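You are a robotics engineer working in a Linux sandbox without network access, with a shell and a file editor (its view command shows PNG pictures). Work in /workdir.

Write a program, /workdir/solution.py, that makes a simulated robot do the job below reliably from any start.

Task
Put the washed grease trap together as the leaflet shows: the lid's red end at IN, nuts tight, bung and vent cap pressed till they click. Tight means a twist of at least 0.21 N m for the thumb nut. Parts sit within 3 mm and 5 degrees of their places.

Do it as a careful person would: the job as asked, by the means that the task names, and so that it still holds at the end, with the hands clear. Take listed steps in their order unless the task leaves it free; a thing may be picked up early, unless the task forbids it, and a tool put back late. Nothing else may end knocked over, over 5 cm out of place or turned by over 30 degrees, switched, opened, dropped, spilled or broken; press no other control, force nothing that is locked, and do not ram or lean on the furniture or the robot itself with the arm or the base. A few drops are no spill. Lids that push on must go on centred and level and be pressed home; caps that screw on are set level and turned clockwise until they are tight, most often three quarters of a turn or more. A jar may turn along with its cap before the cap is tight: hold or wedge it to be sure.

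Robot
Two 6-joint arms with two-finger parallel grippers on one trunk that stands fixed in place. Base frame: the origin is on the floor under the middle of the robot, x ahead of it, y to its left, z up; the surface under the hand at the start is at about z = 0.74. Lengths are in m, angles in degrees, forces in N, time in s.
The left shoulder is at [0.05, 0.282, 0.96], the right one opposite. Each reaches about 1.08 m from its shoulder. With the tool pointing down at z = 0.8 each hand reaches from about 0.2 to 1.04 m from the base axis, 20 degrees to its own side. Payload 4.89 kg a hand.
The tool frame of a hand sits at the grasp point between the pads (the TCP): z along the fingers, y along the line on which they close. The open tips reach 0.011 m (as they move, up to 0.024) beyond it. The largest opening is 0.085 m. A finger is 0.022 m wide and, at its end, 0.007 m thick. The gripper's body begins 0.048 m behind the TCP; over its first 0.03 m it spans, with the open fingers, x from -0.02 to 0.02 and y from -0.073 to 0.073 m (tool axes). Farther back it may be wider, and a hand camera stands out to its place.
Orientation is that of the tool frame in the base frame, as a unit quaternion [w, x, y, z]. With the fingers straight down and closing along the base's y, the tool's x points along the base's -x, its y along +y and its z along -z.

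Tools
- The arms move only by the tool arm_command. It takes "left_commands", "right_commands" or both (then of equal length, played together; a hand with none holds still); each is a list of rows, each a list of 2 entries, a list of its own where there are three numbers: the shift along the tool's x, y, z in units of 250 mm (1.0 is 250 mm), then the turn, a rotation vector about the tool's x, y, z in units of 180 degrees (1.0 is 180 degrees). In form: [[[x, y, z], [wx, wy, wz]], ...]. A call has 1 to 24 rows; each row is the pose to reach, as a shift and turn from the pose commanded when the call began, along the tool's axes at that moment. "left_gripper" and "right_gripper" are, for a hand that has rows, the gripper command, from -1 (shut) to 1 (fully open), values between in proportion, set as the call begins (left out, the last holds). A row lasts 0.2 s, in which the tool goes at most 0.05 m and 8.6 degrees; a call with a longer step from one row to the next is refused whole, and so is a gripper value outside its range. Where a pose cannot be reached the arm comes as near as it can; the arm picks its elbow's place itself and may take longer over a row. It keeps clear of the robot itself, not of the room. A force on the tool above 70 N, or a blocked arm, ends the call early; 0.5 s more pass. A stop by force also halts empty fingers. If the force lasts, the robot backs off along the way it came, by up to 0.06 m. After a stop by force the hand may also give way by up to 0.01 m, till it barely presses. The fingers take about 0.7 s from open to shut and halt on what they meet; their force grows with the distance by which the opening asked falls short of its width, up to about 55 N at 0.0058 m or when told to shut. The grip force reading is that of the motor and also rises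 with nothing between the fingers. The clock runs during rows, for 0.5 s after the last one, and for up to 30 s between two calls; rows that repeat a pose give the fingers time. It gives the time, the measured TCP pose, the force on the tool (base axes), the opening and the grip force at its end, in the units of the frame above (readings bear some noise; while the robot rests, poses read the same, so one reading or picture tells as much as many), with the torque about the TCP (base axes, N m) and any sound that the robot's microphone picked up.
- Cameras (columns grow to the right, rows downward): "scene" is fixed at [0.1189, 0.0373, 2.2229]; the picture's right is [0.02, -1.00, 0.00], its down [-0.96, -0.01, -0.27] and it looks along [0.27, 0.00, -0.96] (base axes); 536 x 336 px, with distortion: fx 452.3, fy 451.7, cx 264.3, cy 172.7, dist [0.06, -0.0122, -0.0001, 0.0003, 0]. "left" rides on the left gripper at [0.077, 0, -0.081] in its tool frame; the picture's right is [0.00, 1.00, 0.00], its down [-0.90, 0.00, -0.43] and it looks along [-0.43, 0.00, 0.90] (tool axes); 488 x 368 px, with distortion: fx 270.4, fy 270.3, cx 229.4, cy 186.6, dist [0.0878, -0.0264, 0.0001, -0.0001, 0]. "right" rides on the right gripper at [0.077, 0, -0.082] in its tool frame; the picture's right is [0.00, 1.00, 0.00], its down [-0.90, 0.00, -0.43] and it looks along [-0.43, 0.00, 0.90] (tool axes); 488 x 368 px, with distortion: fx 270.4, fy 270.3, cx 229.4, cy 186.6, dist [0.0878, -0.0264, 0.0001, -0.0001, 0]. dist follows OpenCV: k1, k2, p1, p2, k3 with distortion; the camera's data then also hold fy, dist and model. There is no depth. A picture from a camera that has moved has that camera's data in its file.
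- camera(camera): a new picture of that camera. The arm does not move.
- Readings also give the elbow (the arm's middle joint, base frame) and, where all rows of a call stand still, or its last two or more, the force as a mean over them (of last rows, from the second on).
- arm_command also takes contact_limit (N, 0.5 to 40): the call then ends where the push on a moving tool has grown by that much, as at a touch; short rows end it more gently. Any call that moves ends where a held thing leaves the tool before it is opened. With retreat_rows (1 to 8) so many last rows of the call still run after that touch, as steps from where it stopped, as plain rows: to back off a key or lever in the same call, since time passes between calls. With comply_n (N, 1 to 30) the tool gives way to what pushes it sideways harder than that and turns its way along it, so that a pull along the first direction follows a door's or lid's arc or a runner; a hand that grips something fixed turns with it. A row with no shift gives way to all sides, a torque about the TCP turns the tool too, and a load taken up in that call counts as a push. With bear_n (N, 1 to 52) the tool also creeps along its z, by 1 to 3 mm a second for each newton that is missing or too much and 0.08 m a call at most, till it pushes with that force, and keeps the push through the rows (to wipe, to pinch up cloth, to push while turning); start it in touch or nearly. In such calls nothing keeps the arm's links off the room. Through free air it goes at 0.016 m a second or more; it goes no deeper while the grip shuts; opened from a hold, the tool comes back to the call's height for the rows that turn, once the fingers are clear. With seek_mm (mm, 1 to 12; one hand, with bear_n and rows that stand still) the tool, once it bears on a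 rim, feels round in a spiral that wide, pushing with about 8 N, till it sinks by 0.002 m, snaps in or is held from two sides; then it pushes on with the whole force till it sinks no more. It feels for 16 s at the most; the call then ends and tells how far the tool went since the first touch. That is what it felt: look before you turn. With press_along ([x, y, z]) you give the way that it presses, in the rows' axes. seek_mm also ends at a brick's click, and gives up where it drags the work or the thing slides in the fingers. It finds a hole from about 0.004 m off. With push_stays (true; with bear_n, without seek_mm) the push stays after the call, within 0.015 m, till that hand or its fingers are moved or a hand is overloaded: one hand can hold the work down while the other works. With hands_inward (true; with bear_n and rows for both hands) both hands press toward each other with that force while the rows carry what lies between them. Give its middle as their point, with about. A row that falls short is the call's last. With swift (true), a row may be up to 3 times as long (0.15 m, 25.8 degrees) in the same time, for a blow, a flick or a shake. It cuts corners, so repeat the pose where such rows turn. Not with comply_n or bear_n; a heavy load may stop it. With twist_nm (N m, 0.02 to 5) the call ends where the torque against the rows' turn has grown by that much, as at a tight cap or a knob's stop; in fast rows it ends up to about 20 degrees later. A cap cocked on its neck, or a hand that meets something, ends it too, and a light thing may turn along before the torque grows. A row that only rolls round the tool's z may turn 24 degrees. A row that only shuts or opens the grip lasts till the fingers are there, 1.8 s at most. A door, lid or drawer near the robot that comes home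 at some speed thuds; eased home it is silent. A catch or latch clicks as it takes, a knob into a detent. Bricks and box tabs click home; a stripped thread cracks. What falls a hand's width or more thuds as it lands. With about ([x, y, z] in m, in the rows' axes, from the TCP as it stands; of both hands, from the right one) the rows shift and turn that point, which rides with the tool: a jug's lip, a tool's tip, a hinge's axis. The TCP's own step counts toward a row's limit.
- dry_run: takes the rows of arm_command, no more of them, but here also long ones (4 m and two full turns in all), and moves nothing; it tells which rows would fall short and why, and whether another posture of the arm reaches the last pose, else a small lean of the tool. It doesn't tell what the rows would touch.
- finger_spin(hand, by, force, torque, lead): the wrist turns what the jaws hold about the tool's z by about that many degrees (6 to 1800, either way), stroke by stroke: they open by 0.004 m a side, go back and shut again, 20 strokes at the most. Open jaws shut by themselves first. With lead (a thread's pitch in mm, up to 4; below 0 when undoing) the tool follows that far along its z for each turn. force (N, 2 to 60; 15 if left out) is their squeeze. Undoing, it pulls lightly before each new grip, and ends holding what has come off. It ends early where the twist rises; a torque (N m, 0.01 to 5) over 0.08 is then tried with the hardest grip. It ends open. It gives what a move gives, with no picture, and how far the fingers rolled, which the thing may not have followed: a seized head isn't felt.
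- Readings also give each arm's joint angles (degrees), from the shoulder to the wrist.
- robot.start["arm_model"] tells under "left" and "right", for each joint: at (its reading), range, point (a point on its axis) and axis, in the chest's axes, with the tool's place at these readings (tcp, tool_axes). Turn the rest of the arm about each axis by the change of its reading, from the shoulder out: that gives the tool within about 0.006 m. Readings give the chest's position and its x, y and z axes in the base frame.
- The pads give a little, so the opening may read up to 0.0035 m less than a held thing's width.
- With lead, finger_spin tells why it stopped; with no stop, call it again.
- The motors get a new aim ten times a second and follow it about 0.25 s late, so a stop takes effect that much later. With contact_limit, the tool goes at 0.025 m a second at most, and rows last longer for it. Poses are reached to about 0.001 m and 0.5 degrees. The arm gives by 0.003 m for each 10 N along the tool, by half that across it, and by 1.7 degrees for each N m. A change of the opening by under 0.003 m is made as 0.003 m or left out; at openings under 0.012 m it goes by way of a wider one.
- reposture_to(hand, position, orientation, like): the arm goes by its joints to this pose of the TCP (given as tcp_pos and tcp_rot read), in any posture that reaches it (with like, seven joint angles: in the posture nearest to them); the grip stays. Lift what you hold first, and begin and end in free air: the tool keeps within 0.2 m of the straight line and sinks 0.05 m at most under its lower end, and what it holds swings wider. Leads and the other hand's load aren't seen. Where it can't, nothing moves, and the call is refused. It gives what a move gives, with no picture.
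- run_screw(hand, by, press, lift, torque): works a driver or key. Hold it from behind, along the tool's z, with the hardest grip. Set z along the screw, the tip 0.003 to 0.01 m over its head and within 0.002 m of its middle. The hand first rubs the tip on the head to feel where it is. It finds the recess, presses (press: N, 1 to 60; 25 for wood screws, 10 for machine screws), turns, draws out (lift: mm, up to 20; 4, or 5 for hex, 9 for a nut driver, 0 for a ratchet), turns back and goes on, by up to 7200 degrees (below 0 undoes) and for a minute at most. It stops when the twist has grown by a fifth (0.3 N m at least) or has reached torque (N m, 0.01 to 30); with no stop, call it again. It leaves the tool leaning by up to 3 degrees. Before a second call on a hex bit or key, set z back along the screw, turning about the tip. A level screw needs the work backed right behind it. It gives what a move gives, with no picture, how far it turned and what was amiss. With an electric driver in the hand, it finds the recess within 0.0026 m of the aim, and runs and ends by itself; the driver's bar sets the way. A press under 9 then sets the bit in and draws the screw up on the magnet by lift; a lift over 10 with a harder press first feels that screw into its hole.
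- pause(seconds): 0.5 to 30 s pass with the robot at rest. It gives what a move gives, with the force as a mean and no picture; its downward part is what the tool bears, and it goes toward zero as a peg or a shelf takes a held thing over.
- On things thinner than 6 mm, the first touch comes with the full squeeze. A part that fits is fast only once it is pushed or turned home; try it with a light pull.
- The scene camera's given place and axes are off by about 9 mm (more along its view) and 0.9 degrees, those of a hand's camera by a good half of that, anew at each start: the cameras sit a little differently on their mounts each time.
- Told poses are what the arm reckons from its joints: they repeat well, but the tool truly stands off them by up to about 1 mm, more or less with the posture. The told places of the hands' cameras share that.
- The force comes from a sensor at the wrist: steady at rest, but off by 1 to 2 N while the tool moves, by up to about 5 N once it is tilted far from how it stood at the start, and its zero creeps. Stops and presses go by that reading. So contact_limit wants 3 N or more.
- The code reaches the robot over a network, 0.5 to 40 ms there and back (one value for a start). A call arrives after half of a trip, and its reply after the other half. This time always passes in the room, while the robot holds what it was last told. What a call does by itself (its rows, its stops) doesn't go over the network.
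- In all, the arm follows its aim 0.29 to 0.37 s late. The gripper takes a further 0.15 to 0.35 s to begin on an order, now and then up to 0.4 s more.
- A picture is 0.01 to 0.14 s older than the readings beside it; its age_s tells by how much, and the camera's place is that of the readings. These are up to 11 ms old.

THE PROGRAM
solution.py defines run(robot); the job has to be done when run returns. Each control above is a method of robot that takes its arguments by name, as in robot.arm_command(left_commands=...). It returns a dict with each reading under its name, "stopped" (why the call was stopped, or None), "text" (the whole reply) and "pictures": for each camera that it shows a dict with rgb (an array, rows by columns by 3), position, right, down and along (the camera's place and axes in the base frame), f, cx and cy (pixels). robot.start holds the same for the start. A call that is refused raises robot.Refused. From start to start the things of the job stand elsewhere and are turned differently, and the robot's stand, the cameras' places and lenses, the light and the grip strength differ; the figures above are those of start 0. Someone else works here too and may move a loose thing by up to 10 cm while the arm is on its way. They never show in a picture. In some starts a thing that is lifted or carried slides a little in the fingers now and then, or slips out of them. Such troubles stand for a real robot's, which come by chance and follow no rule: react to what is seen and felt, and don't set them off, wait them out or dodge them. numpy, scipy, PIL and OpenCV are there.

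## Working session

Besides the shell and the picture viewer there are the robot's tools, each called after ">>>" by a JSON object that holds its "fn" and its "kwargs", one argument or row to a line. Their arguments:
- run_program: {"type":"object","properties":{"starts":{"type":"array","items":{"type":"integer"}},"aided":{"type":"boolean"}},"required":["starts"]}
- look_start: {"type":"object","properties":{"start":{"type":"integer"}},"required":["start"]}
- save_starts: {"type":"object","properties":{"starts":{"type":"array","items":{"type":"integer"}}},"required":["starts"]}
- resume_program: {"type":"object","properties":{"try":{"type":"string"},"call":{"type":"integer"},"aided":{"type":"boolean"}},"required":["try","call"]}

Start 0 reads:
t: 0.0
left_tcp_pos: [0.6858, 0.241, 1.0295]
left_tcp_rot: [-0.001, 0.0, 1.0, 0.0]
left_contact_force: [0.0, 0.0, 0.0]
left_wrist_torque: [0.0, 0.0, 0.0]
left_width: 0.0852
left_grasp_force: 0.0
left_joint angles: [4.1, 21.3, 0.0, 81.1, 102.3, 90.0, 4.2]
left_elbow: [0.214, 0.4019, 1.3558]
right_tcp_pos: [0.634, -0.2912, 1.1274]
right_tcp_rot: [0.0, 0.0, 1.0, 0.0]
right_contact_force: [0.0, 0.0, 0.0]
right_wrist_torque: [0.0, 0.0, 0.0]
right_width: 0.0852
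right_grasp_force: 0.0
right_joint angles: [-0.6, 10.9, 0.0, 80.2, 91.2, 90.0, -0.6]
right_elbow: [0.1409, -0.4139, 1.3769]
chest position: [-0.0001, 0.0001, 0.9599]
chest axes: [[1.0, 0.0004, 0.0], [-0.0004, 1.0, 0.0], [0.0, 0.0, 1.0]]
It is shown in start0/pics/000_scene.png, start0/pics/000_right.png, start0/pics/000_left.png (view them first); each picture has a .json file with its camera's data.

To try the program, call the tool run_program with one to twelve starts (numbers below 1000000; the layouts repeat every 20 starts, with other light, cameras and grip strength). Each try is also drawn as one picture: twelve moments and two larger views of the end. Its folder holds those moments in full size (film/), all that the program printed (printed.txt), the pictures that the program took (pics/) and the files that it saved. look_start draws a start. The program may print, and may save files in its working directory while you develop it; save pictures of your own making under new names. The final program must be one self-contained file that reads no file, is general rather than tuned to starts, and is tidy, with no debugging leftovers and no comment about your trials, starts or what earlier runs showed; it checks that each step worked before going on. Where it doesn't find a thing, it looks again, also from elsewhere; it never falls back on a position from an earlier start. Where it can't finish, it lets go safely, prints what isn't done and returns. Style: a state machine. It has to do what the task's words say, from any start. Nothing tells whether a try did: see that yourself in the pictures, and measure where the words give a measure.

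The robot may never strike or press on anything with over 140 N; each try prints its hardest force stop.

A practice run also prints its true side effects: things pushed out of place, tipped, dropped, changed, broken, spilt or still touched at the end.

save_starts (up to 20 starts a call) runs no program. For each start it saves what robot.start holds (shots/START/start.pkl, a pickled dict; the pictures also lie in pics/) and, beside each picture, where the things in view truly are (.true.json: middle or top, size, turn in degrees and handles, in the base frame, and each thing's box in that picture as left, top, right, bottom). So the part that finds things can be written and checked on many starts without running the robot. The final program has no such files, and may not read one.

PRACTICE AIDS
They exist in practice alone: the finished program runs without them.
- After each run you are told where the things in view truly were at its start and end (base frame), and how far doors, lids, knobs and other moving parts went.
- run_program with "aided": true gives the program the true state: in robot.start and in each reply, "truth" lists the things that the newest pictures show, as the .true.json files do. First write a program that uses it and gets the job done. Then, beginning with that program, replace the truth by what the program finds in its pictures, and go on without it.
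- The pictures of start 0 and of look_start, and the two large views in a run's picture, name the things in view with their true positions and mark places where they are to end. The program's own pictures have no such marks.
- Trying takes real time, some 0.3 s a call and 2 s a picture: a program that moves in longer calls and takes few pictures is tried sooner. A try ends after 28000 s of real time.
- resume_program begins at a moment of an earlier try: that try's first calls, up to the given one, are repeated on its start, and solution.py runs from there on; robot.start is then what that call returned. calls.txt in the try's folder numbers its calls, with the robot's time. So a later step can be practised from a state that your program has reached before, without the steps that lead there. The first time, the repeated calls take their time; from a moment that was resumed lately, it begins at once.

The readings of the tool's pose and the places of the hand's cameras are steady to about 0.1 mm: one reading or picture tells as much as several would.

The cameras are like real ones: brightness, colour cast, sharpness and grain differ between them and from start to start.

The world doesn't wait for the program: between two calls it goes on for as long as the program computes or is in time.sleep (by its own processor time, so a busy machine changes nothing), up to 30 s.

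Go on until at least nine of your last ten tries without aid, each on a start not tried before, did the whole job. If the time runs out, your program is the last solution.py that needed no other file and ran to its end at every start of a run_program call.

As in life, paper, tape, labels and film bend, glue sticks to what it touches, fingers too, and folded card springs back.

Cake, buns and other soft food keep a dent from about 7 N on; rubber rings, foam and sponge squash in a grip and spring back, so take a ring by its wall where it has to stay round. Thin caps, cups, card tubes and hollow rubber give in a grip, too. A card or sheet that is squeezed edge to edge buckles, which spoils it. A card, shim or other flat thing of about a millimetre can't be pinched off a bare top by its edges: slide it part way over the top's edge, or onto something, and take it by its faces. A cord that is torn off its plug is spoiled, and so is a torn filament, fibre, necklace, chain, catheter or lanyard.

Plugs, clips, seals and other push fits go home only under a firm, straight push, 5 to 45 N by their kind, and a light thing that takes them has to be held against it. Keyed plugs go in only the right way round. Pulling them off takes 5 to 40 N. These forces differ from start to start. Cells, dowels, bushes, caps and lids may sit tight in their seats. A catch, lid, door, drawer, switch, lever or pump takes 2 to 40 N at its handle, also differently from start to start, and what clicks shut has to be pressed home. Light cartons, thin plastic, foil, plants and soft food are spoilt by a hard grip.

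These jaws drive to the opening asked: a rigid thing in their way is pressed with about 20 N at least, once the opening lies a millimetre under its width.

```bash
cd /workdir && ls -laR . | head -50 && cat start0/pics/*.json && nproc && python3 --version
```

```text
.:
total 16
drwxr-xr-x  4 agent agent 4096 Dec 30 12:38 .
drwxr-xr-x 22 root  root  4096 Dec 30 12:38 ..
drwxr-xr-x  2 agent agent 4096 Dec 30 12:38 pics
drwxr-xr-x  3 agent agent 4096 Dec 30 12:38 start0

./pics:
total 8
drwxr-xr-x 2 agent agent 4096 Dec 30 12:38 .
drwxr-xr-x 4 agent agent 4096 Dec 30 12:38 ..

./start0:
total 12
drwxr-xr-x 3 agent agent 4096 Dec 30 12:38 .
drwxr-xr-x 4 agent agent 4096 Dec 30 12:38 ..
drwxr-xr-x 2 agent agent 4096 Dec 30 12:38 pics

./start0/pics:
total 788
drwxr-xr-x 2 agent agent   4096 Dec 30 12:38 .
drwxr-xr-x 3 agent agent   4096 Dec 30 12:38 ..
-rw-r--r-- 1 agent agent    273 Jan  1  1970 000_left.json
-rw-r--r-- 1 agent agent 256246 Jan  1  1970 000_left.png
-rw-r--r-- 1 agent agent    276 Jan  1  1970 000_right.json
-rw-r--r-- 1 agent agent 269028 Jan  1  1970 000_right.png
-rw-r--r-- 1 agent agent    275 Jan  1  1970 000_scene.json
-rw-r--r-- 1 agent agent 257199 Jan  1  1970 000_scene.png
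{"position": [0.609, 0.2413, 1.1111], "right": [-0.0009, 1.0, 0.0003], "down": [0.9026, 0.0006, 0.4304], "along": [0.4304, 0.0007, -0.9026], "f": 270.4, "cx": 229.4, "cy": 186.6, "fy": 270.3, "dist": [0.0878, -0.0264, 0.0001, -0.0001, 0], "model": "radial", "age_s": 0.032}{"position": [0.5578, -0.2919, 1.2086], "right": [-0.0007, 1.0, -0.0001], "down": [0.9019, 0.0008, 0.4319], "along": [0.4319, 0.0001, -0.9019], "f": 270.4, "cx": 229.4, "cy": 186.6, "fy": 270.3, "dist": [0.0878, -0.0264, 0.0001, -0.0001, 0], "model": "radial", "age_s": 0.022}{"position": [0.1189, 0.0373, 2.2229], "right": [0.0153, -0.9999, 0.0], "down": [-0.9621, -0.0147, -0.2723], "along": [0.2722, 0.0042, -0.9622], "f": 452.3, "cx": 264.3, "cy": 172.7, "fy": 451.7, "dist": [0.06, -0.0122, -0.0001, 0.0003, 0], "model": "radial", "age_s": 0.025}2
Python 3.13.15
```

View /workdir/start0/pics/000_scene.png

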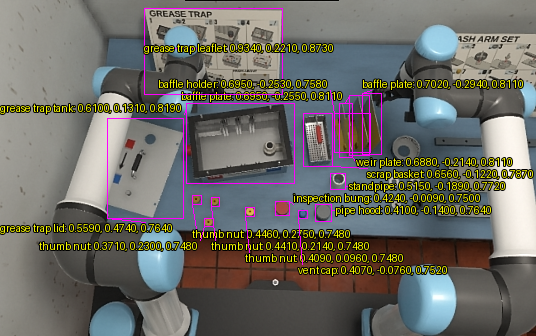

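View /workdir/start0/pics/000_right.png

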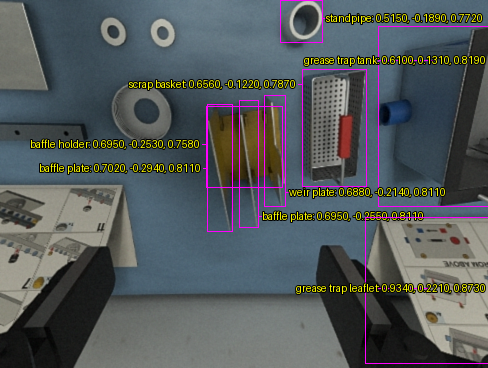

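View /workdir/start0/pics/000_left.png

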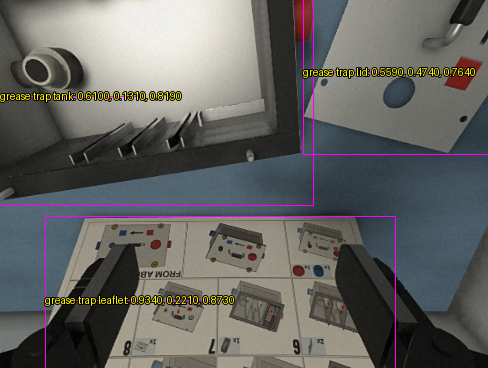

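>>> {"fn": "save_starts", "kwargs": {
  "starts": [0,1,2,3,4,5,6,7,8,9,10,11,12,13,14,15,16,17,18,19]
}}

```text
shots/0: start.pkl, pics/000_scene.true.json, pics/000_right.true.json, pics/000_left.true.json
shots/1: start.pkl, pics/000_scene.true.json, pics/000_right.true.json, pics/000_left.true.json
shots/2: start.pkl, pics/000_scene.true.json, pics/000_right.true.json, pics/000_left.true.json
shots/3: start.pkl, pics/000_scene.true.json, pics/000_right.true.json, pics/000_left.true.json
shots/4: start.pkl, pics/000_scene.true.json, pics/000_right.true.json, pics/000_left.true.json
shots/5: start.pkl, pics/000_scene.true.json, pics/000_right.true.json, pics/000_left.true.json
shots/6: start.pkl, pics/000_scene.true.json, pics/000_right.true.json, pics/000_left.true.json
shots/7: start.pkl, pics/000_scene.true.json, pics/000_right.true.json, pics/000_left.true.json
shots/8: start.pkl, pics/000_scene.true.json, pics/000_right.true.json, pics/000_left.true.json
shots/9: start.pkl, pics/000_scene.true.json, pics/000_right.true.json, pics/000_left.true.json
shots/10: start.pkl, pics/000_scene.true.json, pics/000_right.true.json, pics/000_left.true.json
shots/11: start.pkl, pics/000_scene.true.json, pics/000_right.true.json, pics/000_left.true.json
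shots/12: start.pkl, pics/000_scene.true.json, pics/000_right.true.json, pics/000_left.true.json
shots/13: start.pkl, pics/000_scene.true.json, pics/000_right.true.json, pics/000_left.true.json
shots/14: start.pkl, pics/000_scene.true.json, pics/000_right.true.json, pics/000_left.true.json
shots/15: start.pkl, pics/000_scene.true.json, pics/000_right.true.json, pics/000_left.true.json
shots/16: start.pkl, pics/000_scene.true.json, pics/000_right.true.json, pics/000_left.true.json
shots/17: start.pkl, pics/000_scene.true.json, pics/000_right.true.json, pics/000_left.true.json
shots/18: start.pkl, pics/000_scene.true.json, pics/000_right.true.json, pics/000_left.true.json
shots/19: start.pkl, pics/000_scene.true.json, pics/000_right.true.json, pics/000_left.true.json
```

```bash
cd /workdir && ls -la . shots 2>/dev/null | head -50; free -g; python3 -c "import cv2, scipy, numpy, PIL; print(cv2.__version__, scipy.__version__, numpy.__version__, PIL.__version__)"; pip list 2>/dev/null | head -50
```

```text
.:
total 20
drwxr-xr-x  5 agent agent 4096 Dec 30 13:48 .
drwxr-xr-x 22 root  root  4096 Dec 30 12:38 ..
drwxr-xr-x  2 agent agent 4096 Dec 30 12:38 pics
drwxr-xr-x 22 agent agent 4096 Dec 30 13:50 shots
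drwxr-xr-x  3 agent agent 4096 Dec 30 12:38 start0

shots:
total 88
drwxr-xr-x 22 agent agent 4096 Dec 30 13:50 .
drwxr-xr-x  5 agent agent 4096 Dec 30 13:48 ..
drwxr-xr-x  3 agent agent 4096 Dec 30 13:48 0
drwxr-xr-x  3 agent agent 4096 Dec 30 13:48 1
drwxr-xr-x  3 agent agent 4096 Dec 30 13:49 10
drwxr-xr-x  3 agent agent 4096 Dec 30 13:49 11
drwxr-xr-x  3 agent agent 4096 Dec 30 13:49 12
drwxr-xr-x  3 agent agent 4096 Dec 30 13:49 13
drwxr-xr-x  3 agent agent 4096 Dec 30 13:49 14
drwxr-xr-x  3 agent agent 4096 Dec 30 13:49 15
drwxr-xr-x  3 agent agent 4096 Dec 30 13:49 16
drwxr-xr-x  3 agent agent 4096 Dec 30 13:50 17
drwxr-xr-x  3 agent agent 4096 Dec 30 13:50 18
drwxr-xr-x  3 agent agent 4096 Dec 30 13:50 19
drwxr-xr-x  3 agent agent 4096 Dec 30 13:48 2
drwxr-xr-x  3 agent agent 4096 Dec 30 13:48 3
drwxr-xr-x  3 agent agent 4096 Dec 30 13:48 4
drwxr-xr-x  3 agent agent 4096 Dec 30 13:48 5
drwxr-xr-x  3 agent agent 4096 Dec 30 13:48 6
drwxr-xr-x  3 agent agent 4096 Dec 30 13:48 7
drwxr-xr-x  3 agent agent 4096 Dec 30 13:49 8
drwxr-xr-x  3 agent agent 4096 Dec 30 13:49 9
               total        used        free      shared  buff/cache   available
Mem:               3           0           3           0           0           3
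Swap:              0           0           0
4.12.0 1.16.1 2.3.5 12.3.0
```

```bash
cd /workdir && ls -la shots/0 shots/0/pics && cat shots/0/pics/000_scene.true.json && python3 -c "
import pickle
s=pickle.load(open('shots/0/start.pkl','rb'))
for k,v in s.items():
    if k=='pictures':
        for c,p in v.items(): print(c,{a:(b if a!='rgb' else (b.shape,b.dtype)) for a,b in p.items()})
    else: print(k,repr(v))
"
```

```text
shots/0:
total 1600
drwxr-xr-x  3 agent agent    4096 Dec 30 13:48 .
drwxr-xr-x 22 agent agent    4096 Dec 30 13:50 ..
drwxr-xr-x  2 agent agent    4096 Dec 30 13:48 pics
-rw-r--r--  1 agent agent 1622776 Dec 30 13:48 start.pkl

shots/0/pics:
total 784
drwxr-xr-x 2 agent agent   4096 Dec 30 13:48 .
drwxr-xr-x 3 agent agent   4096 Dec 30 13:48 ..
-rw-r--r-- 1 agent agent    273 Jan  1  1970 000_left.json
-rw-r--r-- 1 agent agent 262595 Jan  1  1970 000_left.png
-rw-r--r-- 1 agent agent   2401 Jan  1  1970 000_left.true.json
-rw-r--r-- 1 agent agent    276 Jan  1  1970 000_right.json
-rw-r--r-- 1 agent agent 263550 Jan  1  1970 000_right.png
-rw-r--r-- 1 agent agent   2541 Jan  1  1970 000_right.true.json
-rw-r--r-- 1 agent agent    275 Jan  1  1970 000_scene.json
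-rw-r--r-- 1 agent agent 237185 Jan  1  1970 000_scene.png
-rw-r--r-- 1 agent agent   2774 Jan  1  1970 000_scene.true.json
{"time_s": 0.0, "things": [{"name": "grease trap tank", "centre": [0.61, 0.131, 0.819], "size": [0.34, 0.206, 0.158], "yaw": -80.0, "tilt": 0, "foot_top_z": [0.74, 0.898], "box": [186, 103, 294, 183]}, {"name": "baffle plate", "centre": [0.695, -0.255, 0.811], "size": [0.003, 0.161, 0.13], "yaw": -80.0, "tilt": 2, "foot_top_z": [0.746, 0.876], "box": [349, 95, 369, 155]}, {"name": "weir plate", "centre": [0.688, -0.214, 0.811], "size": [0.003, 0.161, 0.13], "yaw": -80.0, "tilt": 0, "foot_top_z": [0.746, 0.876], "box": [339, 103, 352, 157]}, {"name": "baffle plate", "centre": [0.702, -0.294, 0.811], "size": [0.003, 0.161, 0.13], "yaw": -80.0, "tilt": 2, "foot_top_z": [0.746, 0.876], "box": [362, 93, 381, 154]}, {"name": "scrap basket", "centre": [0.656, -0.122, 0.787], "size": [0.072, 0.16, 0.095], "yaw": -83.0, "tilt": 0, "foot_top_z": [0.74, 0.835], "box": [303, 113, 332, 166]}, {"name": "standpipe", "centre": [0.515, -0.189, 0.772], "size": [0.04, 0.04, 0.064], "yaw": 74.0, "tilt": 0, "foot_top_z": [0.74, 0.804], "box": [330, 173, 345, 189]}, {"name": "pipe hood", "centre": [0.41, -0.14, 0.764], "size": [0.05, 0.05, 0.048], "yaw": -2.0, "tilt": 0, "foot_top_z": [0.74, 0.788], "box": [315, 204, 331, 221]}, {"name": "grease trap lid", "centre": [0.559, 0.474, 0.764], "size": [0.31, 0.206, 0.049], "yaw": 165.0, "tilt": 0, "foot_top_z": [0.74, 0.789], "box": [107, 118, 183, 218]}, {"name": "thumb nut", "centre": [0.446, 0.275, 0.748], "size": [0.028, 0.028, 0.016], "yaw": -107.0, "tilt": 0, "foot_top_z": [0.74, 0.756], "box": [192, 195, 201, 204]}, {"name": "thumb nut", "centre": [0.441, 0.214, 0.748], "size": [0.028, 0.028, 0.016], "yaw": 73.0, "tilt":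 0, "foot_top_z": [0.74, 0.756], "box": [211, 197, 219, 206]}, {"name": "thumb nut", "centre": [0.371, 0.23, 0.748], "size": [0.028, 0.028, 0.016], "yaw": 106.0, "tilt": 0, "foot_top_z": [0.74, 0.756], "box": [204, 218, 213, 226]}, {"name": "thumb nut", "centre": [0.409, 0.096, 0.748], "size": [0.028, 0.028, 0.016], "yaw": 72.0, "tilt": 0, "foot_top_z": [0.74, 0.756], "box": [245, 207, 254, 216]}, {"name": "inspection bung", "centre": [0.424, -0.009, 0.75], "size": [0.048, 0.048, 0.021], "yaw": 79.0, "tilt": 0, "foot_top_z": [0.74, 0.761], "box": [275, 201, 289, 215]}, {"name": "vent cap", "centre": [0.407, -0.076, 0.752], "size": [0.026, 0.026, 0.025], "yaw": -14.0, "tilt": 0, "foot_top_z": [0.74, 0.765], "box": [298, 210, 307, 218]}, {"name": "grease trap leaflet", "centre": [0.934, 0.221, 0.873], "size": [0.42, 0.193, 0.265], "yaw": -90.0, "tilt": 0, "foot_top_z": [0.74, 1.005], "box": [144, 8, 282, 94]}, {"name": "baffle holder", "centre": [0.695, -0.253, 0.758], "size": [0.12, 0.12, 0.036], "yaw": -80.0, "tilt": 0, "foot_top_z": [0.74, 0.776], "box": [334, 113, 370, 152]}]}stopped None
text 't: 0.0\nleft_tcp_pos: [0.6858, 0.241, 1.0295]\nleft_tcp_rot: [-0.001, 0.0, 1.0, 0.0]\nleft_contact_force: [0.0, 0.0, 0.0]\nleft_wrist_torque: [0.0, 0.0, 0.0]\nleft_width: 0.0852\nleft_grasp_force: 0.0\nleft_joint angles: [4.1, 21.3, 0.0, 81.1, 102.3, 90.0, 4.2]\nleft_elbow: [0.214, 0.4019, 1.3558]\nright_tcp_pos: [0.634, -0.2912, 1.1274]\nright_tcp_rot: [0.0, 0.0, 1.0, 0.0]\nright_contact_force: [0.0, 0.0, 0.0]\nright_wrist_torque: [0.0, 0.0, 0.0]\nright_width: 0.0852\nright_grasp_force: 0.0\nright_joint angles: [-0.6, 10.9, 0.0, 80.2, 91.2, 90.0, -0.6]\nright_elbow: [0.1409, -0.4139, 1.3769]\nchest position: [-0.0001, 0.0001, 0.9599]\nchest axes: [[1.0, 0.0004, 0.0], [-0.0004,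 1.0, 0.0], [0.0, 0.0, 1.0]]'
t 0.0
left_tcp_pos [0.6858, 0.241, 1.0295]
left_tcp_rot [-0.001, 0.0, 1.0, 0.0]
left_contact_force [0.0, 0.0, 0.0]
left_wrist_torque [0.0, 0.0, 0.0]
left_width 0.0852
left_grasp_force 0.0
left_joint angles [4.1, 21.3, 0.0, 81.1, 102.3, 90.0, 4.2]
left_elbow [0.214, 0.4019, 1.3558]
right_tcp_pos [0.634, -0.2912, 1.1274]
right_tcp_rot [0.0, 0.0, 1.0, 0.0]
right_contact_force [0.0, 0.0, 0.0]
right_wrist_torque [0.0, 0.0, 0.0]
right_width 0.0852
right_grasp_force 0.0
right_joint angles [-0.6, 10.9, 0.0, 80.2, 91.2, 90.0, -0.6]
right_elbow [0.1409, -0.4139, 1.3769]
chest position [-0.0001, 0.0001, 0.9599]
chest axes [[1.0, 0.0004, 0.0], [-0.0004, 1.0, 0.0], [0.0, 0.0, 1.0]]
scene {'position': array([0.1189, 0.0373, 2.2229]), 'right': array([ 0.0153, -0.9999,  0.    ]), 'down': array([-0.9621, -0.0147, -0.2723]), 'along': array([ 0.2722,  0.0042, -0.9622]), 'f': 452.3, 'cx': 264.3, 'cy': 172.7, 'fy': 451.7, 'dist': array([ 0.06  , -0.0122, -0.0001,  0.0003,  0.    ]), 'model': 'radial', 'age_s': 0.025, 'rgb': ((336, 536, 3), dtype('uint8'))}
right {'position': array([ 0.5578, -0.2919,  1.2086]), 'right': array([-7.e-04,  1.e+00, -1.e-04]), 'down': array([9.019e-01, 8.000e-04, 4.319e-01]), 'along': array([ 4.319e-01,  1.000e-04, -9.019e-01]), 'f': 270.4, 'cx': 229.4, 'cy': 186.6, 'fy': 270.3, 'dist': array([ 0.0878, -0.0264,  0.0001, -0.0001,  0.    ]), 'model': 'radial', 'age_s': 0.022, 'rgb': ((368, 488, 3), dtype('uint8'))}
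left {'position': array([0.609 , 0.2413, 1.1111]), 'right': array([-9.e-04,  1.e+00,  3.e-04]), 'down': array([9.026e-01, 6.000e-04, 4.304e-01]), 'along': array([ 4.304e-01,  7.000e-04, -9.026e-01]), 'f': 270.4, 'cx': 229.4, 'cy': 186.6, 'fy': 270.3, 'dist': array([ 0.0878, -0.0264,  0.0001, -0.0001,  0.    ]), 'model': 'radial', 'age_s': 0.032, 'rgb': ((368, 488, 3), dtype('uint8'))}
arm_model {'left': {'at': [4.13, 21.35, 0.0, 81.06, 102.33, 90.03, 4.15], 'range': [[-170.0, 170.0], [-95.0, 112.0], [0.0, 0.0], [2.0, 164.0], [-66.0, 273.0], [-170.0, 170.0], [-175.0, 175.0]], 'point': [[0.06, 0.42, 0.0], [0.0501, 0.2824, 0.0], [0.0501, 0.2824, 0.0], [0.2138, 0.4019, 0.3958], [0.5957, 0.3743, 0.3116], [0.5865, 0.2477, 0.3116], [0.6861, 0.2405, 0.2115]], 'axis': [[0.0, 0.0, -1.0], [0.072, 0.9974, 0.0], [0.0, 0.0, 0.0], [0.072, 0.9974, 0.0], [-0.072, -0.9974, 0.0], [0.9974, -0.072, -0.0013], [0.0013, -0.0007, 1.0]], 'slides': [False, False, False, False, False, False, False], 'tcp': [0.686, 0.2406, 0.0695], 'tool_axes': [[-1.0, -0.0005, 0.0013], [-0.0005, 1.0, 0.0007], [-0.0013, 0.0007, -1.0]]}, 'right': {'at': [-0.56, 10.94, 0.0, 80.23, 91.18, 90.0, -0.57], 'range': [[-170.0, 170.0], [-95.0, 112.0], [0.0, 0.0], [2.0, 164.0], [-66.0, 273.0], [-170.0, 170.0], [-175.0, 175.0]], 'point': [[0.06, -0.42, 0.0], [0.0613, -0.282, 0.0], [0.0613, -0.282, 0.0], [0.1407, -0.4138, 0.4173], [0.5326, -0.4176, 0.4093], [0.5338, -0.2906, 0.4093], [0.6338, -0.2916, 0.3093]], 'axis': [[0.0, 0.0, 1.0], [0.0097, 1.0, 0.0], [0.0, 0.0, 0.0], [0.0097, 1.0, 0.0], [-0.0097, -1.0, 0.0], [-1.0, 0.0097, -0.0002], [0.0002, 0.0, -1.0]], 'slides': [False, False, False, False, False, False, False], 'tcp': [0.6339, -0.2916, 0.1673], 'tool_axes': [[-1.0, -0.0002, -0.0002], [-0.0002, 1.0, 0.0], [0.0002, 0.0, -1.0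]]}}
```

```bash
cd /workdir && mkdir -p dev && cat > dev/tab.py <<'E'
import json,pickle
for i in range(20):
    th={}
    T=json.load(open(f'shots/{i}/pics/000_scene.true.json'))['things']
    s=pickle.load(open(f'shots/{i}/start.pkl','rb'))
    print('---',i,s['left_tcp_pos'],s['right_tcp_pos'],s['chest position'], s['pictures']['scene']['position'], s['pictures']['scene']['f'],s['pictures']['left']['f'])
    print(' | '.join(f"{t['name'].replace('grease trap ','')} {t['centre']} {t['yaw']:.0f}" + (f" {t['size']}" if i<4 else '') for t in T))
E
python3 dev/tab.py
python3 - <<'E'
from PIL import Image
for k in range(0,20,4):
    W=Image.new('RGB',(536*2*3//2,336*2*3//2))
    for j in range(4):
        W.paste(Image.open(f'/workdir/shots/{k+j}/pics/000_scene.png').resize((804,504),Image.LANCZOS),((j%2)*804,(j//2)*504))
    W.save(f'/workdir/dev/sheet{k}.png')
E
```

```text
--- 0 [0.6858, 0.241, 1.0295] [0.634, -0.2912, 1.1274] [-0.0001, 0.0001, 0.9599] [0.1189 0.0373 2.2229] 452.3 270.4
tank [0.61, 0.131, 0.819] -80 [0.34, 0.206, 0.158] | baffle plate [0.695, -0.255, 0.811] -80 [0.003, 0.161, 0.13] | weir plate [0.688, -0.214, 0.811] -80 [0.003, 0.161, 0.13] | baffle plate [0.702, -0.294, 0.811] -80 [0.003, 0.161, 0.13] | scrap basket [0.656, -0.122, 0.787] -83 [0.072, 0.16, 0.095] | standpipe [0.515, -0.189, 0.772] 74 [0.04, 0.04, 0.064] | pipe hood [0.41, -0.14, 0.764] -2 [0.05, 0.05, 0.048] | lid [0.559, 0.474, 0.764] 165 [0.31, 0.206, 0.049] | thumb nut [0.446, 0.275, 0.748] -107 [0.028, 0.028, 0.016] | thumb nut [0.441, 0.214, 0.748] 73 [0.028, 0.028, 0.016] | thumb nut [0.371, 0.23, 0.748] 106 [0.028, 0.028, 0.016] | thumb nut [0.409, 0.096, 0.748] 72 [0.028, 0.028, 0.016] | inspection bung [0.424, -0.009, 0.75] 79 [0.048, 0.048, 0.021] | vent cap [0.407, -0.076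, 0.752] -14 [0.026, 0.026, 0.025] | leaflet [0.934, 0.221, 0.873] -90 [0.42, 0.193, 0.265] | baffle holder [0.695, -0.253, 0.758] -80 [0.12, 0.12, 0.036]
--- 1 [0.6422, 0.4546, 1.031] [0.5505, -0.1037, 1.0338] [0.0, 0.0001, 0.96] [0.3145 0.1935 1.8791] 390.6 270.4
tank [0.57, 0.189, 0.819] -83 [0.34, 0.206, 0.158] | baffle plate [0.596, -0.213, 0.811] -96 [0.003, 0.161, 0.13] | weir plate [0.6, -0.172, 0.811] -96 [0.003, 0.161, 0.13] | baffle plate [0.592, -0.253, 0.811] -96 [0.003, 0.161, 0.13] | scrap basket [0.617, -0.062, 0.787] -103 [0.072, 0.16, 0.095] | standpipe [0.37, -0.221, 0.772] 21 [0.04, 0.04, 0.064] | pipe hood [0.46, -0.081, 0.764] -140 [0.05, 0.05, 0.048] | lid [0.485, 0.529, 0.764] -5 [0.31, 0.206, 0.049] | thumb nut [0.383, 0.366, 0.748] -16 [0.028, 0.028, 0.016] | thumb nut [0.395, 0.313, 0.748] 1 [0.028, 0.028, 0.016] | thumb nut [0.414, 0.202, 0.748] 89 [0.028, 0.028, 0.016] | thumb nut [0.322, 0.2, 0.748] -57 [0.028, 0.028, 0.016] | inspection bung [0.39, 0.062, 0.75] 80 [0.048, 0.048, 0.021] | vent cap [0.388, -0.109, 0.752] 30 [0.026, 0.026, 0.025] | baffle holder [0.596, -0.211, 0.758] -96 [0.12, 0.12, 0.036] | bearing ring [0.475, -0.33, 0.744] -90 [0.034, 0.034, 0.008]
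--- 2 [0.5542, 0.0843, 1.0744] [0.5355, -0.3739, 1.0585] [-0.0, 0.0002, 0.9599] [0.0032 0.0813 1.84  ] 323.0 270.4
tank [0.463, 0.074, 0.819] -93 [0.34, 0.206, 0.158] | baffle plate [0.498, -0.325, 0.811] -82 [0.003, 0.161, 0.13] | weir plate [0.492, -0.284, 0.811] -82 [0.003, 0.161, 0.13] | baffle plate [0.503, -0.365, 0.811] -82 [0.003, 0.161, 0.13] | scrap basket [0.513, -0.173, 0.787] -87 [0.072, 0.16, 0.095] | standpipe [0.285, -0.167, 0.772] 175 [0.04, 0.04, 0.064] | pipe hood [0.293, -0.31, 0.764] 164 [0.05, 0.05, 0.048] | lid [0.489, 0.389, 0.764] 175 [0.31, 0.206, 0.049] | thumb nut [0.279, 0.169, 0.748] 76 [0.028, 0.028, 0.016] | thumb nut [0.22, 0.208, 0.748] 100 [0.028, 0.028, 0.016] | thumb nut [0.286, 0.106, 0.748] 158 [0.028, 0.028, 0.016] | thumb nut [0.253, 0.029, 0.748] 0 [0.028, 0.028, 0.016] | inspection bung [0.266, -0.03, 0.75] 16 [0.048, 0.048, 0.021] | vent cap [0.229, -0.147, 0.752] 173 [0.026, 0.026, 0.025] | baffle holder [0.497, -0.323, 0.758] -82 [0.12, 0.12, 0.036] | filter cup [0.485, -0.47, 0.755] -90 [0.09, 0.09, 0.03]
--- 3 [0.5605, 0.3484, 1.076] [0.5401, -0.1493, 1.1363] [-0.0002, -0.0001, 0.96] [0.2568 0.0689 1.8646] 352.2 270.4
tank [0.544, 0.196, 0.819] -89 [0.34, 0.206, 0.158] | baffle plate [0.6, -0.21, 0.811] -117 [0.003, 0.161, 0.13] | weir plate [0.619, -0.172, 0.811] -117 [0.003, 0.161, 0.13] | baffle plate [0.582, -0.246, 0.811] -117 [0.003, 0.161, 0.13] | scrap basket [0.573, -0.048, 0.787] -88 [0.072, 0.16, 0.095] | standpipe [0.371, -0.011, 0.772] -77 [0.04, 0.04, 0.064] | pipe hood [0.441, -0.116, 0.764] -47 [0.05, 0.05, 0.048] | lid [0.512, 0.517, 0.764] -5 [0.31, 0.206, 0.049] | thumb nut [0.359, 0.328, 0.748] 101 [0.028, 0.028, 0.016] | thumb nut [0.393, 0.271, 0.748] 173 [0.028, 0.028, 0.016] | thumb nut [0.339, 0.241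, 0.748] 101 [0.028, 0.028, 0.016] | thumb nut [0.387, 0.15, 0.748] 103 [0.028, 0.028, 0.016] | inspection bung [0.357, 0.065, 0.75] -4 [0.048, 0.048, 0.021] | vent cap [0.317, -0.108, 0.752] 80 [0.026, 0.026, 0.025] | leaflet [0.847, 0.262, 0.873] -84 [0.42, 0.193, 0.265] | baffle holder [0.601, -0.208, 0.758] -117 [0.12, 0.12, 0.036]
--- 4 [0.5535, 0.4375, 1.1261] [0.5457, -0.1283, 1.0641] [-0.0, 0.0, 0.96] [0.0613 0.35   1.8508] 413.6 270.4
tank [0.506, 0.245, 0.819] -93 | baffle plate [0.614, -0.163, 0.811] -123 | weir plate [0.637, -0.128, 0.811] -123 | baffle plate [0.593, -0.196, 0.811] -123 | scrap basket [0.6, -0.001, 0.787] -77 | standpipe [0.312, -0.066, 0.772] -138 | pipe hood [0.428, -0.008, 0.764] 166 | lid [0.439, 0.573, 0.764] 4 | thumb nut [0.316, 0.381, 0.748] 101 | thumb nut [0.324, 0.327, 0.748] -115 | thumb nut [0.305, 0.266, 0.748] 88 | thumb nut [0.338, 0.176, 0.748] 179 | inspection bung [0.322, 0.102, 0.75] 152 | vent cap [0.296, -0.005, 0.752] 28 | baffle holder [0.615, -0.161, 0.758] -123 | filter cup [0.535, -0.32, 0.755] -90
--- 5 [0.5322, 0.1776, 1.0497] [0.5093, -0.2338, 1.0932] [-0.0002, -0.0, 0.96] [ 0.1966 -0.7562  1.2725] 376.6 270.4
tank [0.523, 0.133, 0.819] -90 | baffle plate [0.566, -0.252, 0.811] -122 | weir plate [0.588, -0.216, 0.811] -122 | baffle plate [0.544, -0.286, 0.811] -122 | scrap basket [0.446, -0.09, 0.787] -92 | standpipe [0.395, -0.242, 0.772] -1 | pipe hood [0.322, -0.283, 0.764] -85 | lid [0.534, 0.467, 0.764] 3 | thumb nut [0.305, 0.298, 0.748] 167 | thumb nut [0.354, 0.233, 0.748] 120 | thumb nut [0.37, 0.175, 0.748] -120 | thumb nut [0.377, 0.087, 0.748] 120 | inspection bung [0.341, 0.008, 0.75] 93 | vent cap [0.296, -0.119, 0.752] -12 | leaflet [0.78, 0.121, 0.873] -89 | baffle holder [0.567, -0.25, 0.758] -122
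--- 6 [0.5284, 0.1858, 1.1051] [0.5969, -0.2741, 1.0862] [0.0001, 0.0001, 0.9601] [ 0.1644 -0.0294  1.8786] 369.0 270.4
tank [0.537, 0.138, 0.819] -87 | baffle plate [0.594, -0.248, 0.811] -60 | weir plate [0.573, -0.211, 0.811] -60 | baffle plate [0.614, -0.282, 0.811] -60 | scrap basket [0.531, -0.097, 0.787] -96 | standpipe [0.394, -0.168, 0.772] 88 | pipe hood [0.424, -0.253, 0.764] 105 | lid [0.546, 0.475, 0.764] -163 | thumb nut [0.379, 0.29, 0.748] 37 | thumb nut [0.355, 0.231, 0.748] -84 | thumb nut [0.362, 0.155, 0.748] -55 | thumb nut [0.354, 0.089, 0.748] -16 | inspection bung [0.36, 0.013, 0.75] 130 | vent cap [0.381, -0.085, 0.752] -144 | baffle holder [0.593, -0.246, 0.758] -60 | filter cup [0.585, -0.42, 0.755] -90
--- 7 [0.5355, 0.294, 1.0687] [0.6035, -0.1626, 1.0831] [0.0001, 0.0001, 0.9601] [0.2407 0.0685 1.8605] 292.8 270.4
tank [0.596, 0.164, 0.819] 5 | baffle plate [0.589, -0.213, 0.811] -80 | weir plate [0.582, -0.172, 0.811] -80 | baffle plate [0.596, -0.252, 0.811] -80 | scrap basket [0.664, -0.049, 0.787] -100 | standpipe [0.45, -0.009, 0.772] -47 | pipe hood [0.376, -0.202, 0.764] -171 | lid [0.517, 0.509, 0.764] -172 | thumb nut [0.464, 0.334, 0.748] 109 | thumb nut [0.374, 0.276, 0.748] -27 | thumb nut [0.342, 0.211, 0.748] -78 | thumb nut [0.323, 0.15, 0.748] 141 | inspection bung [0.349, 0.057, 0.75] 94 | vent cap [0.329, -0.094, 0.752] -41 | baffle holder [0.589, -0.211, 0.758] -80 | filter cup [0.585, -0.37, 0.755] -90
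--- 8 [0.6048, 0.4851, 1.0724] [0.5471, -0.1196, 1.1254] [-0.0001, -0.0002, 0.9602] [-0.0888 -0.0565  2.1791] 452.3 270.4
tank [0.473, 0.267, 0.819] -93 | baffle plate [0.549, -0.168, 0.811] -111 | weir plate [0.564, -0.129, 0.811] -111 | baffle plate [0.535, -0.206, 0.811] -111 | scrap basket [0.491, 0.005, 0.787] 104 | standpipe [0.338, -0.206, 0.772] 87 | pipe hood [0.286, -0.107, 0.764] -4 | lid [0.393, 0.603, 0.764] 1 | thumb nut [0.271, 0.388, 0.748] 153 | thumb nut [0.321, 0.218, 0.748] 27 | thumb nut [0.254, 0.267, 0.748] 180 | thumb nut [0.319, 0.159, 0.748] -178 | inspection bung [0.286, 0.1, 0.75] 82 | vent cap [0.239, 0.163, 0.752] -166 | baffle holder [0.55, -0.167, 0.758] -111 | leaflet [0.733, 0.19, 0.873] -85
--- 9 [0.5615, 0.2747, 1.1283] [0.5944, -0.2113, 1.0709] [-0.0002, 0.0, 0.9601] [0.2117 0.0709 1.877 ] 400.7 270.4
tank [0.741, 0.149, 0.819] 179 | baffle plate [0.829, -0.26, 0.811] -105 | weir plate [0.84, -0.22, 0.811] -105 | baffle plate [0.819, -0.299, 0.811] -105 | scrap basket [0.794, -0.068, 0.787] 1 | standpipe [0.478, -0.094, 0.772] 59 | pipe hood [0.622, -0.111, 0.764] 166 | lid [0.662, 0.449, 0.764] 73 | thumb nut [0.467, 0.27, 0.748] -98 | thumb nut [0.497, 0.216, 0.748] -28 | thumb nut [0.521, 0.164, 0.748] 90 | thumb nut [0.517, 0.096, 0.748] -67 | inspection bung [0.51, 0.01, 0.75] 89 | vent cap [0.705, -0.036, 0.752] 56 | knurled nut [0.545, -0.38, 0.749] 90 | bearing ring [0.625, -0.38, 0.744] -90
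--- 10 [0.5729, 0.2737, 1.1162] [0.5397, -0.1516, 1.123] [-0.0001, -0.0, 0.9601] [0.3669 0.1497 1.909 ] 333.0 270.4
tank [0.677, 0.131, 0.819] -88 | baffle plate [0.79, -0.248, 0.811] -97 | weir plate [0.794, -0.207, 0.811] -97 | baffle plate [0.785, -0.288, 0.811] -97 | scrap basket [0.611, -0.133, 0.787] -64 | standpipe [0.54, -0.289, 0.772] 38 | pipe hood [0.459, -0.111, 0.764] 108 | lid [0.674, 0.451, 0.764] -5 | thumb nut [0.429, 0.332, 0.748] -21 | thumb nut [0.531, 0.256, 0.748] 34 | thumb nut [0.471, 0.276, 0.748] 60 | thumb nut [0.444, 0.2, 0.748] -59 | inspection bung [0.514, 0.179, 0.75] -168 | vent cap [0.47, -0.011, 0.752] -128 | knurled nut [0.495, -0.38, 0.749] 90 | bearing ring [0.575, -0.38, 0.744] -90
--- 11 [0.5156, 0.2203, 1.1379] [0.6205, -0.2546, 1.0502] [-0.0001, -0.0, 0.9598] [ 0.2279 -0.0032  1.8625] 401.0 270.4
tank [0.599, 0.085, 0.819] 85 | baffle plate [0.468, -0.323, 0.811] -97 | weir plate [0.473, -0.281, 0.811] -97 | baffle plate [0.463, -0.362, 0.811] -97 | scrap basket [0.64, -0.187, 0.787] -90 | standpipe [0.331, -0.274, 0.772] -158 | pipe hood [0.455, -0.207, 0.764] -90 | lid [0.498, 0.432, 0.764] 3 | thumb nut [0.33, 0.148, 0.748] 161 | thumb nut [0.404, 0.2, 0.748] 163 | thumb nut [0.413, 0.114, 0.748] 151 | thumb nut [0.379, 0.038, 0.748] 175 | inspection bung [0.43, -0.039, 0.75] -166 | vent cap [0.427, -0.109, 0.752] 29 | baffle holder [0.468, -0.321, 0.758] -97 | filter cup [0.585, -0.47, 0.755] -90
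--- 12 [0.6142, 0.4724, 1.0359] [0.4745, 0.0094, 1.1012] [0.0001, 0.0001, 0.9599] [0.2468 0.1723 1.8096] 341.0 270.4
tank [0.672, 0.301, 0.819] -86 | baffle plate [0.579, -0.086, 0.811] -96 | weir plate [0.584, -0.044, 0.811] -96 | baffle plate [0.575, -0.126, 0.811] -96 | scrap basket [0.581, 0.063, 0.787] 91 | standpipe [0.417, -0.125, 0.772] -140 | pipe hood [0.441, 0.026, 0.764] 113 | lid [0.623, 0.611, 0.764] -3 | thumb nut [0.398, 0.445, 0.748] -108 | thumb nut [0.486, 0.4, 0.748] 61 | thumb nut [0.522, 0.211, 0.748] -179 | thumb nut [0.496, 0.326, 0.748] -157 | inspection bung [0.431, 0.296, 0.75] 102 | vent cap [0.393, 0.111, 0.752] -56 | baffle holder [0.58, -0.084, 0.758] -96 | leaflet [0.9, 0.289, 0.873] -90
--- 13 [0.6122, 0.3473, 1.1101] [0.5385, -0.156, 1.0993] [0.0001, 0.0, 0.9599] [0.0233 0.0087 2.1257] 452.3 270.4
tank [0.611, 0.234, 0.819] -90 | baffle plate [0.605, -0.153, 0.811] -121 | weir plate [0.627, -0.117, 0.811] -121 | baffle plate [0.584, -0.187, 0.811] -121 | scrap basket [0.596, 0.011, 0.787] -90 | standpipe [0.485, -0.066, 0.772] 173 | pipe hood [0.405, -0.119, 0.764] 58 | lid [0.549, 0.55, 0.764] 11 | thumb nut [0.472, 0.378, 0.748] 78 | thumb nut [0.417, 0.332, 0.748] 70 | thumb nut [0.398, 0.278, 0.748] -40 | thumb nut [0.404, 0.221, 0.748] 30 | inspection bung [0.46, 0.054, 0.75] -80 | vent cap [0.386, 0.131, 0.752] -50 | baffle holder [0.606, -0.151, 0.758] -121 | bearing ring [0.525, -0.28, 0.744] -90
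--- 14 [0.647, 0.3614, 1.1225] [0.6533, -0.2414, 1.0901] [0.0001, 0.0001, 0.9601] [ 0.1689 -0.7241  1.2742] 436.4 270.4
tank [0.496, 0.183, 0.819] -91 | baffle plate [0.547, -0.231, 0.811] -67 | weir plate [0.531, -0.192, 0.811] -67 | baffle plate [0.563, -0.268, 0.811] -67 | scrap basket [0.548, -0.072, 0.787] -107 | standpipe [0.414, -0.063, 0.772] -61 | pipe hood [0.355, -0.151, 0.764] -169 | lid [0.501, 0.517, 0.764] 6 | thumb nut [0.349, 0.356, 0.748] -78 | thumb nut [0.354, 0.296, 0.748] 74 | thumb nut [0.341, 0.207, 0.748] -163 | thumb nut [0.28, 0.164, 0.748] 102 | inspection bung [0.33, 0.079, 0.75] 99 | vent cap [0.296, -0.062, 0.752] 133 | baffle holder [0.546, -0.229, 0.758] -67 | filter cup [0.535, -0.37, 0.755] -90
--- 15 [0.5793, 0.4626, 1.1235] [0.5587, -0.0469, 1.0605] [0.0001, 0.0, 0.9599] [0.0185 0.2611 2.1886] 452.3 270.4
tank [0.632, 0.298, 0.819] 55 | baffle plate [0.685, -0.148, 0.811] -82 | weir plate [0.68, -0.107, 0.811] -82 | baffle plate [0.691, -0.188, 0.811] -82 | scrap basket [0.581, 0.011, 0.787] 110 | standpipe [0.403, -0.065, 0.772] -134 | pipe hood [0.526, -0.157, 0.764] -7 | lid [0.573, 0.621, 0.764] -2 | thumb nut [0.406, 0.418, 0.748] -119 | thumb nut [0.406, 0.331, 0.748] -45 | thumb nut [0.395, 0.266, 0.748] 3 | thumb nut [0.386, 0.207, 0.748] 57 | inspection bung [0.405, 0.137, 0.75] 87 | vent cap [0.379, 0.078, 0.752] -30 | baffle holder [0.685, -0.146, 0.758] -82 | bearing ring [0.525, -0.28, 0.744] -90
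--- 16 [0.5297, 0.1844, 1.0682] [0.6486, -0.2271, 1.0879] [-0.0001, 0.0, 0.9601] [0.2254 0.121  1.918 ] 452.3 270.4
tank [0.544, 0.131, 0.819] -87 | baffle plate [0.64, -0.274, 0.811] -99 | weir plate [0.646, -0.232, 0.811] -99 | baffle plate [0.633, -0.313, 0.811] -99 | scrap basket [0.659, -0.139, 0.787] 84 | standpipe [0.38, -0.095, 0.772] 170 | pipe hood [0.471, -0.173, 0.764] -15 | lid [0.503, 0.459, 0.764] 8 | thumb nut [0.374, 0.242, 0.748] 112 | thumb nut [0.314, 0.258, 0.748] -148 | thumb nut [0.349, 0.172, 0.748] 15 | thumb nut [0.396, 0.099, 0.748] 34 | inspection bung [0.353, -0.022, 0.75] 95 | vent cap [0.316, -0.105, 0.752] -43 | baffle holder [0.64, -0.272, 0.758] -99 | leaflet [0.828, 0.24, 0.873] -100
--- 17 [0.5707, 0.2984, 1.0354] [0.5451, -0.1308, 1.1188] [-0.0001, -0.0, 0.9601] [0.3105 0.1525 1.8903] 393.6 270.4
tank [0.659, 0.246, 0.819] -94 | baffle plate [0.752, -0.15, 0.811] -69 | weir plate [0.737, -0.11, 0.811] -69 | baffle plate [0.766, -0.187, 0.811] -69 | scrap basket [0.582, -0.017, 0.787] -91 | standpipe [0.448, -0.043, 0.772] -119 | pipe hood [0.483, -0.179, 0.764] 94 | lid [0.64, 0.589, 0.764] -1 | thumb nut [0.486, 0.38, 0.748] 53 | thumb nut [0.501, 0.317, 0.748] 78 | thumb nut [0.439, 0.26, 0.748] 61 | thumb nut [0.509, 0.225, 0.748] 104 | inspection bung [0.481, 0.149, 0.75] -63 | vent cap [0.487, 0.056, 0.752] 146 | knurled nut [0.495, -0.28, 0.749] 90 | bearing ring [0.575, -0.28, 0.744] -90
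--- 18 [0.6105, 0.4491, 1.0656] [0.5529, -0.0888, 1.1044] [0.0, 0.0, 0.9599] [0.3035 0.0767 1.8323] 406.4 270.4
tank [0.627, 0.216, 0.819] -88 | baffle plate [0.69, -0.168, 0.811] -102 | weir plate [0.699, -0.127, 0.811] -102 | baffle plate [0.682, -0.207, 0.811] -102 | scrap basket [0.674, -0.021, 0.787] -96 | standpipe [0.535, -0.007, 0.772] 73 | pipe hood [0.553, -0.113, 0.764] -84 | lid [0.699, 0.527, 0.764] 176 | thumb nut [0.491, 0.469, 0.748] -167 | thumb nut [0.428, 0.387, 0.748] -60 | thumb nut [0.467, 0.231, 0.748] -92 | thumb nut [0.41, 0.311, 0.748] -180 | inspection bung [0.451, 0.139, 0.75] 0 | vent cap [0.474, -0.009, 0.752] 118 | baffle holder [0.691, -0.166, 0.758] -102 | knurled nut [0.495, -0.28, 0.749] 90
--- 19 [0.569, 0.2513, 1.0794] [0.6044, -0.2816, 1.0722] [0.0001, -0.0, 0.9599] [0.0855 0.1383 1.8976] 452.3 270.4
tank [0.435, 0.17, 0.819] -89 | baffle plate [0.566, -0.21, 0.811] -62 | weir plate [0.546, -0.173, 0.811] -62 | baffle plate [0.585, -0.245, 0.811] -62 | scrap basket [0.454, -0.064, 0.787] -92 | standpipe [0.328, -0.154, 0.772] 15 | pipe hood [0.317, -0.262, 0.764] -141 | lid [0.445, 0.515, 0.764] -1 | thumb nut [0.25, 0.365, 0.748] 67 | thumb nut [0.291, 0.276, 0.748] 50 | thumb nut [0.29, 0.215, 0.748] -141 | thumb nut [0.249, 0.155, 0.748] 90 | inspection bung [0.262, 0.006, 0.75] 82 | vent cap [0.233, -0.101, 0.752] -163 | leaflet [0.688, 0.123, 0.873] -84 | baffle holder [0.565, -0.208, 0.758] -62
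```

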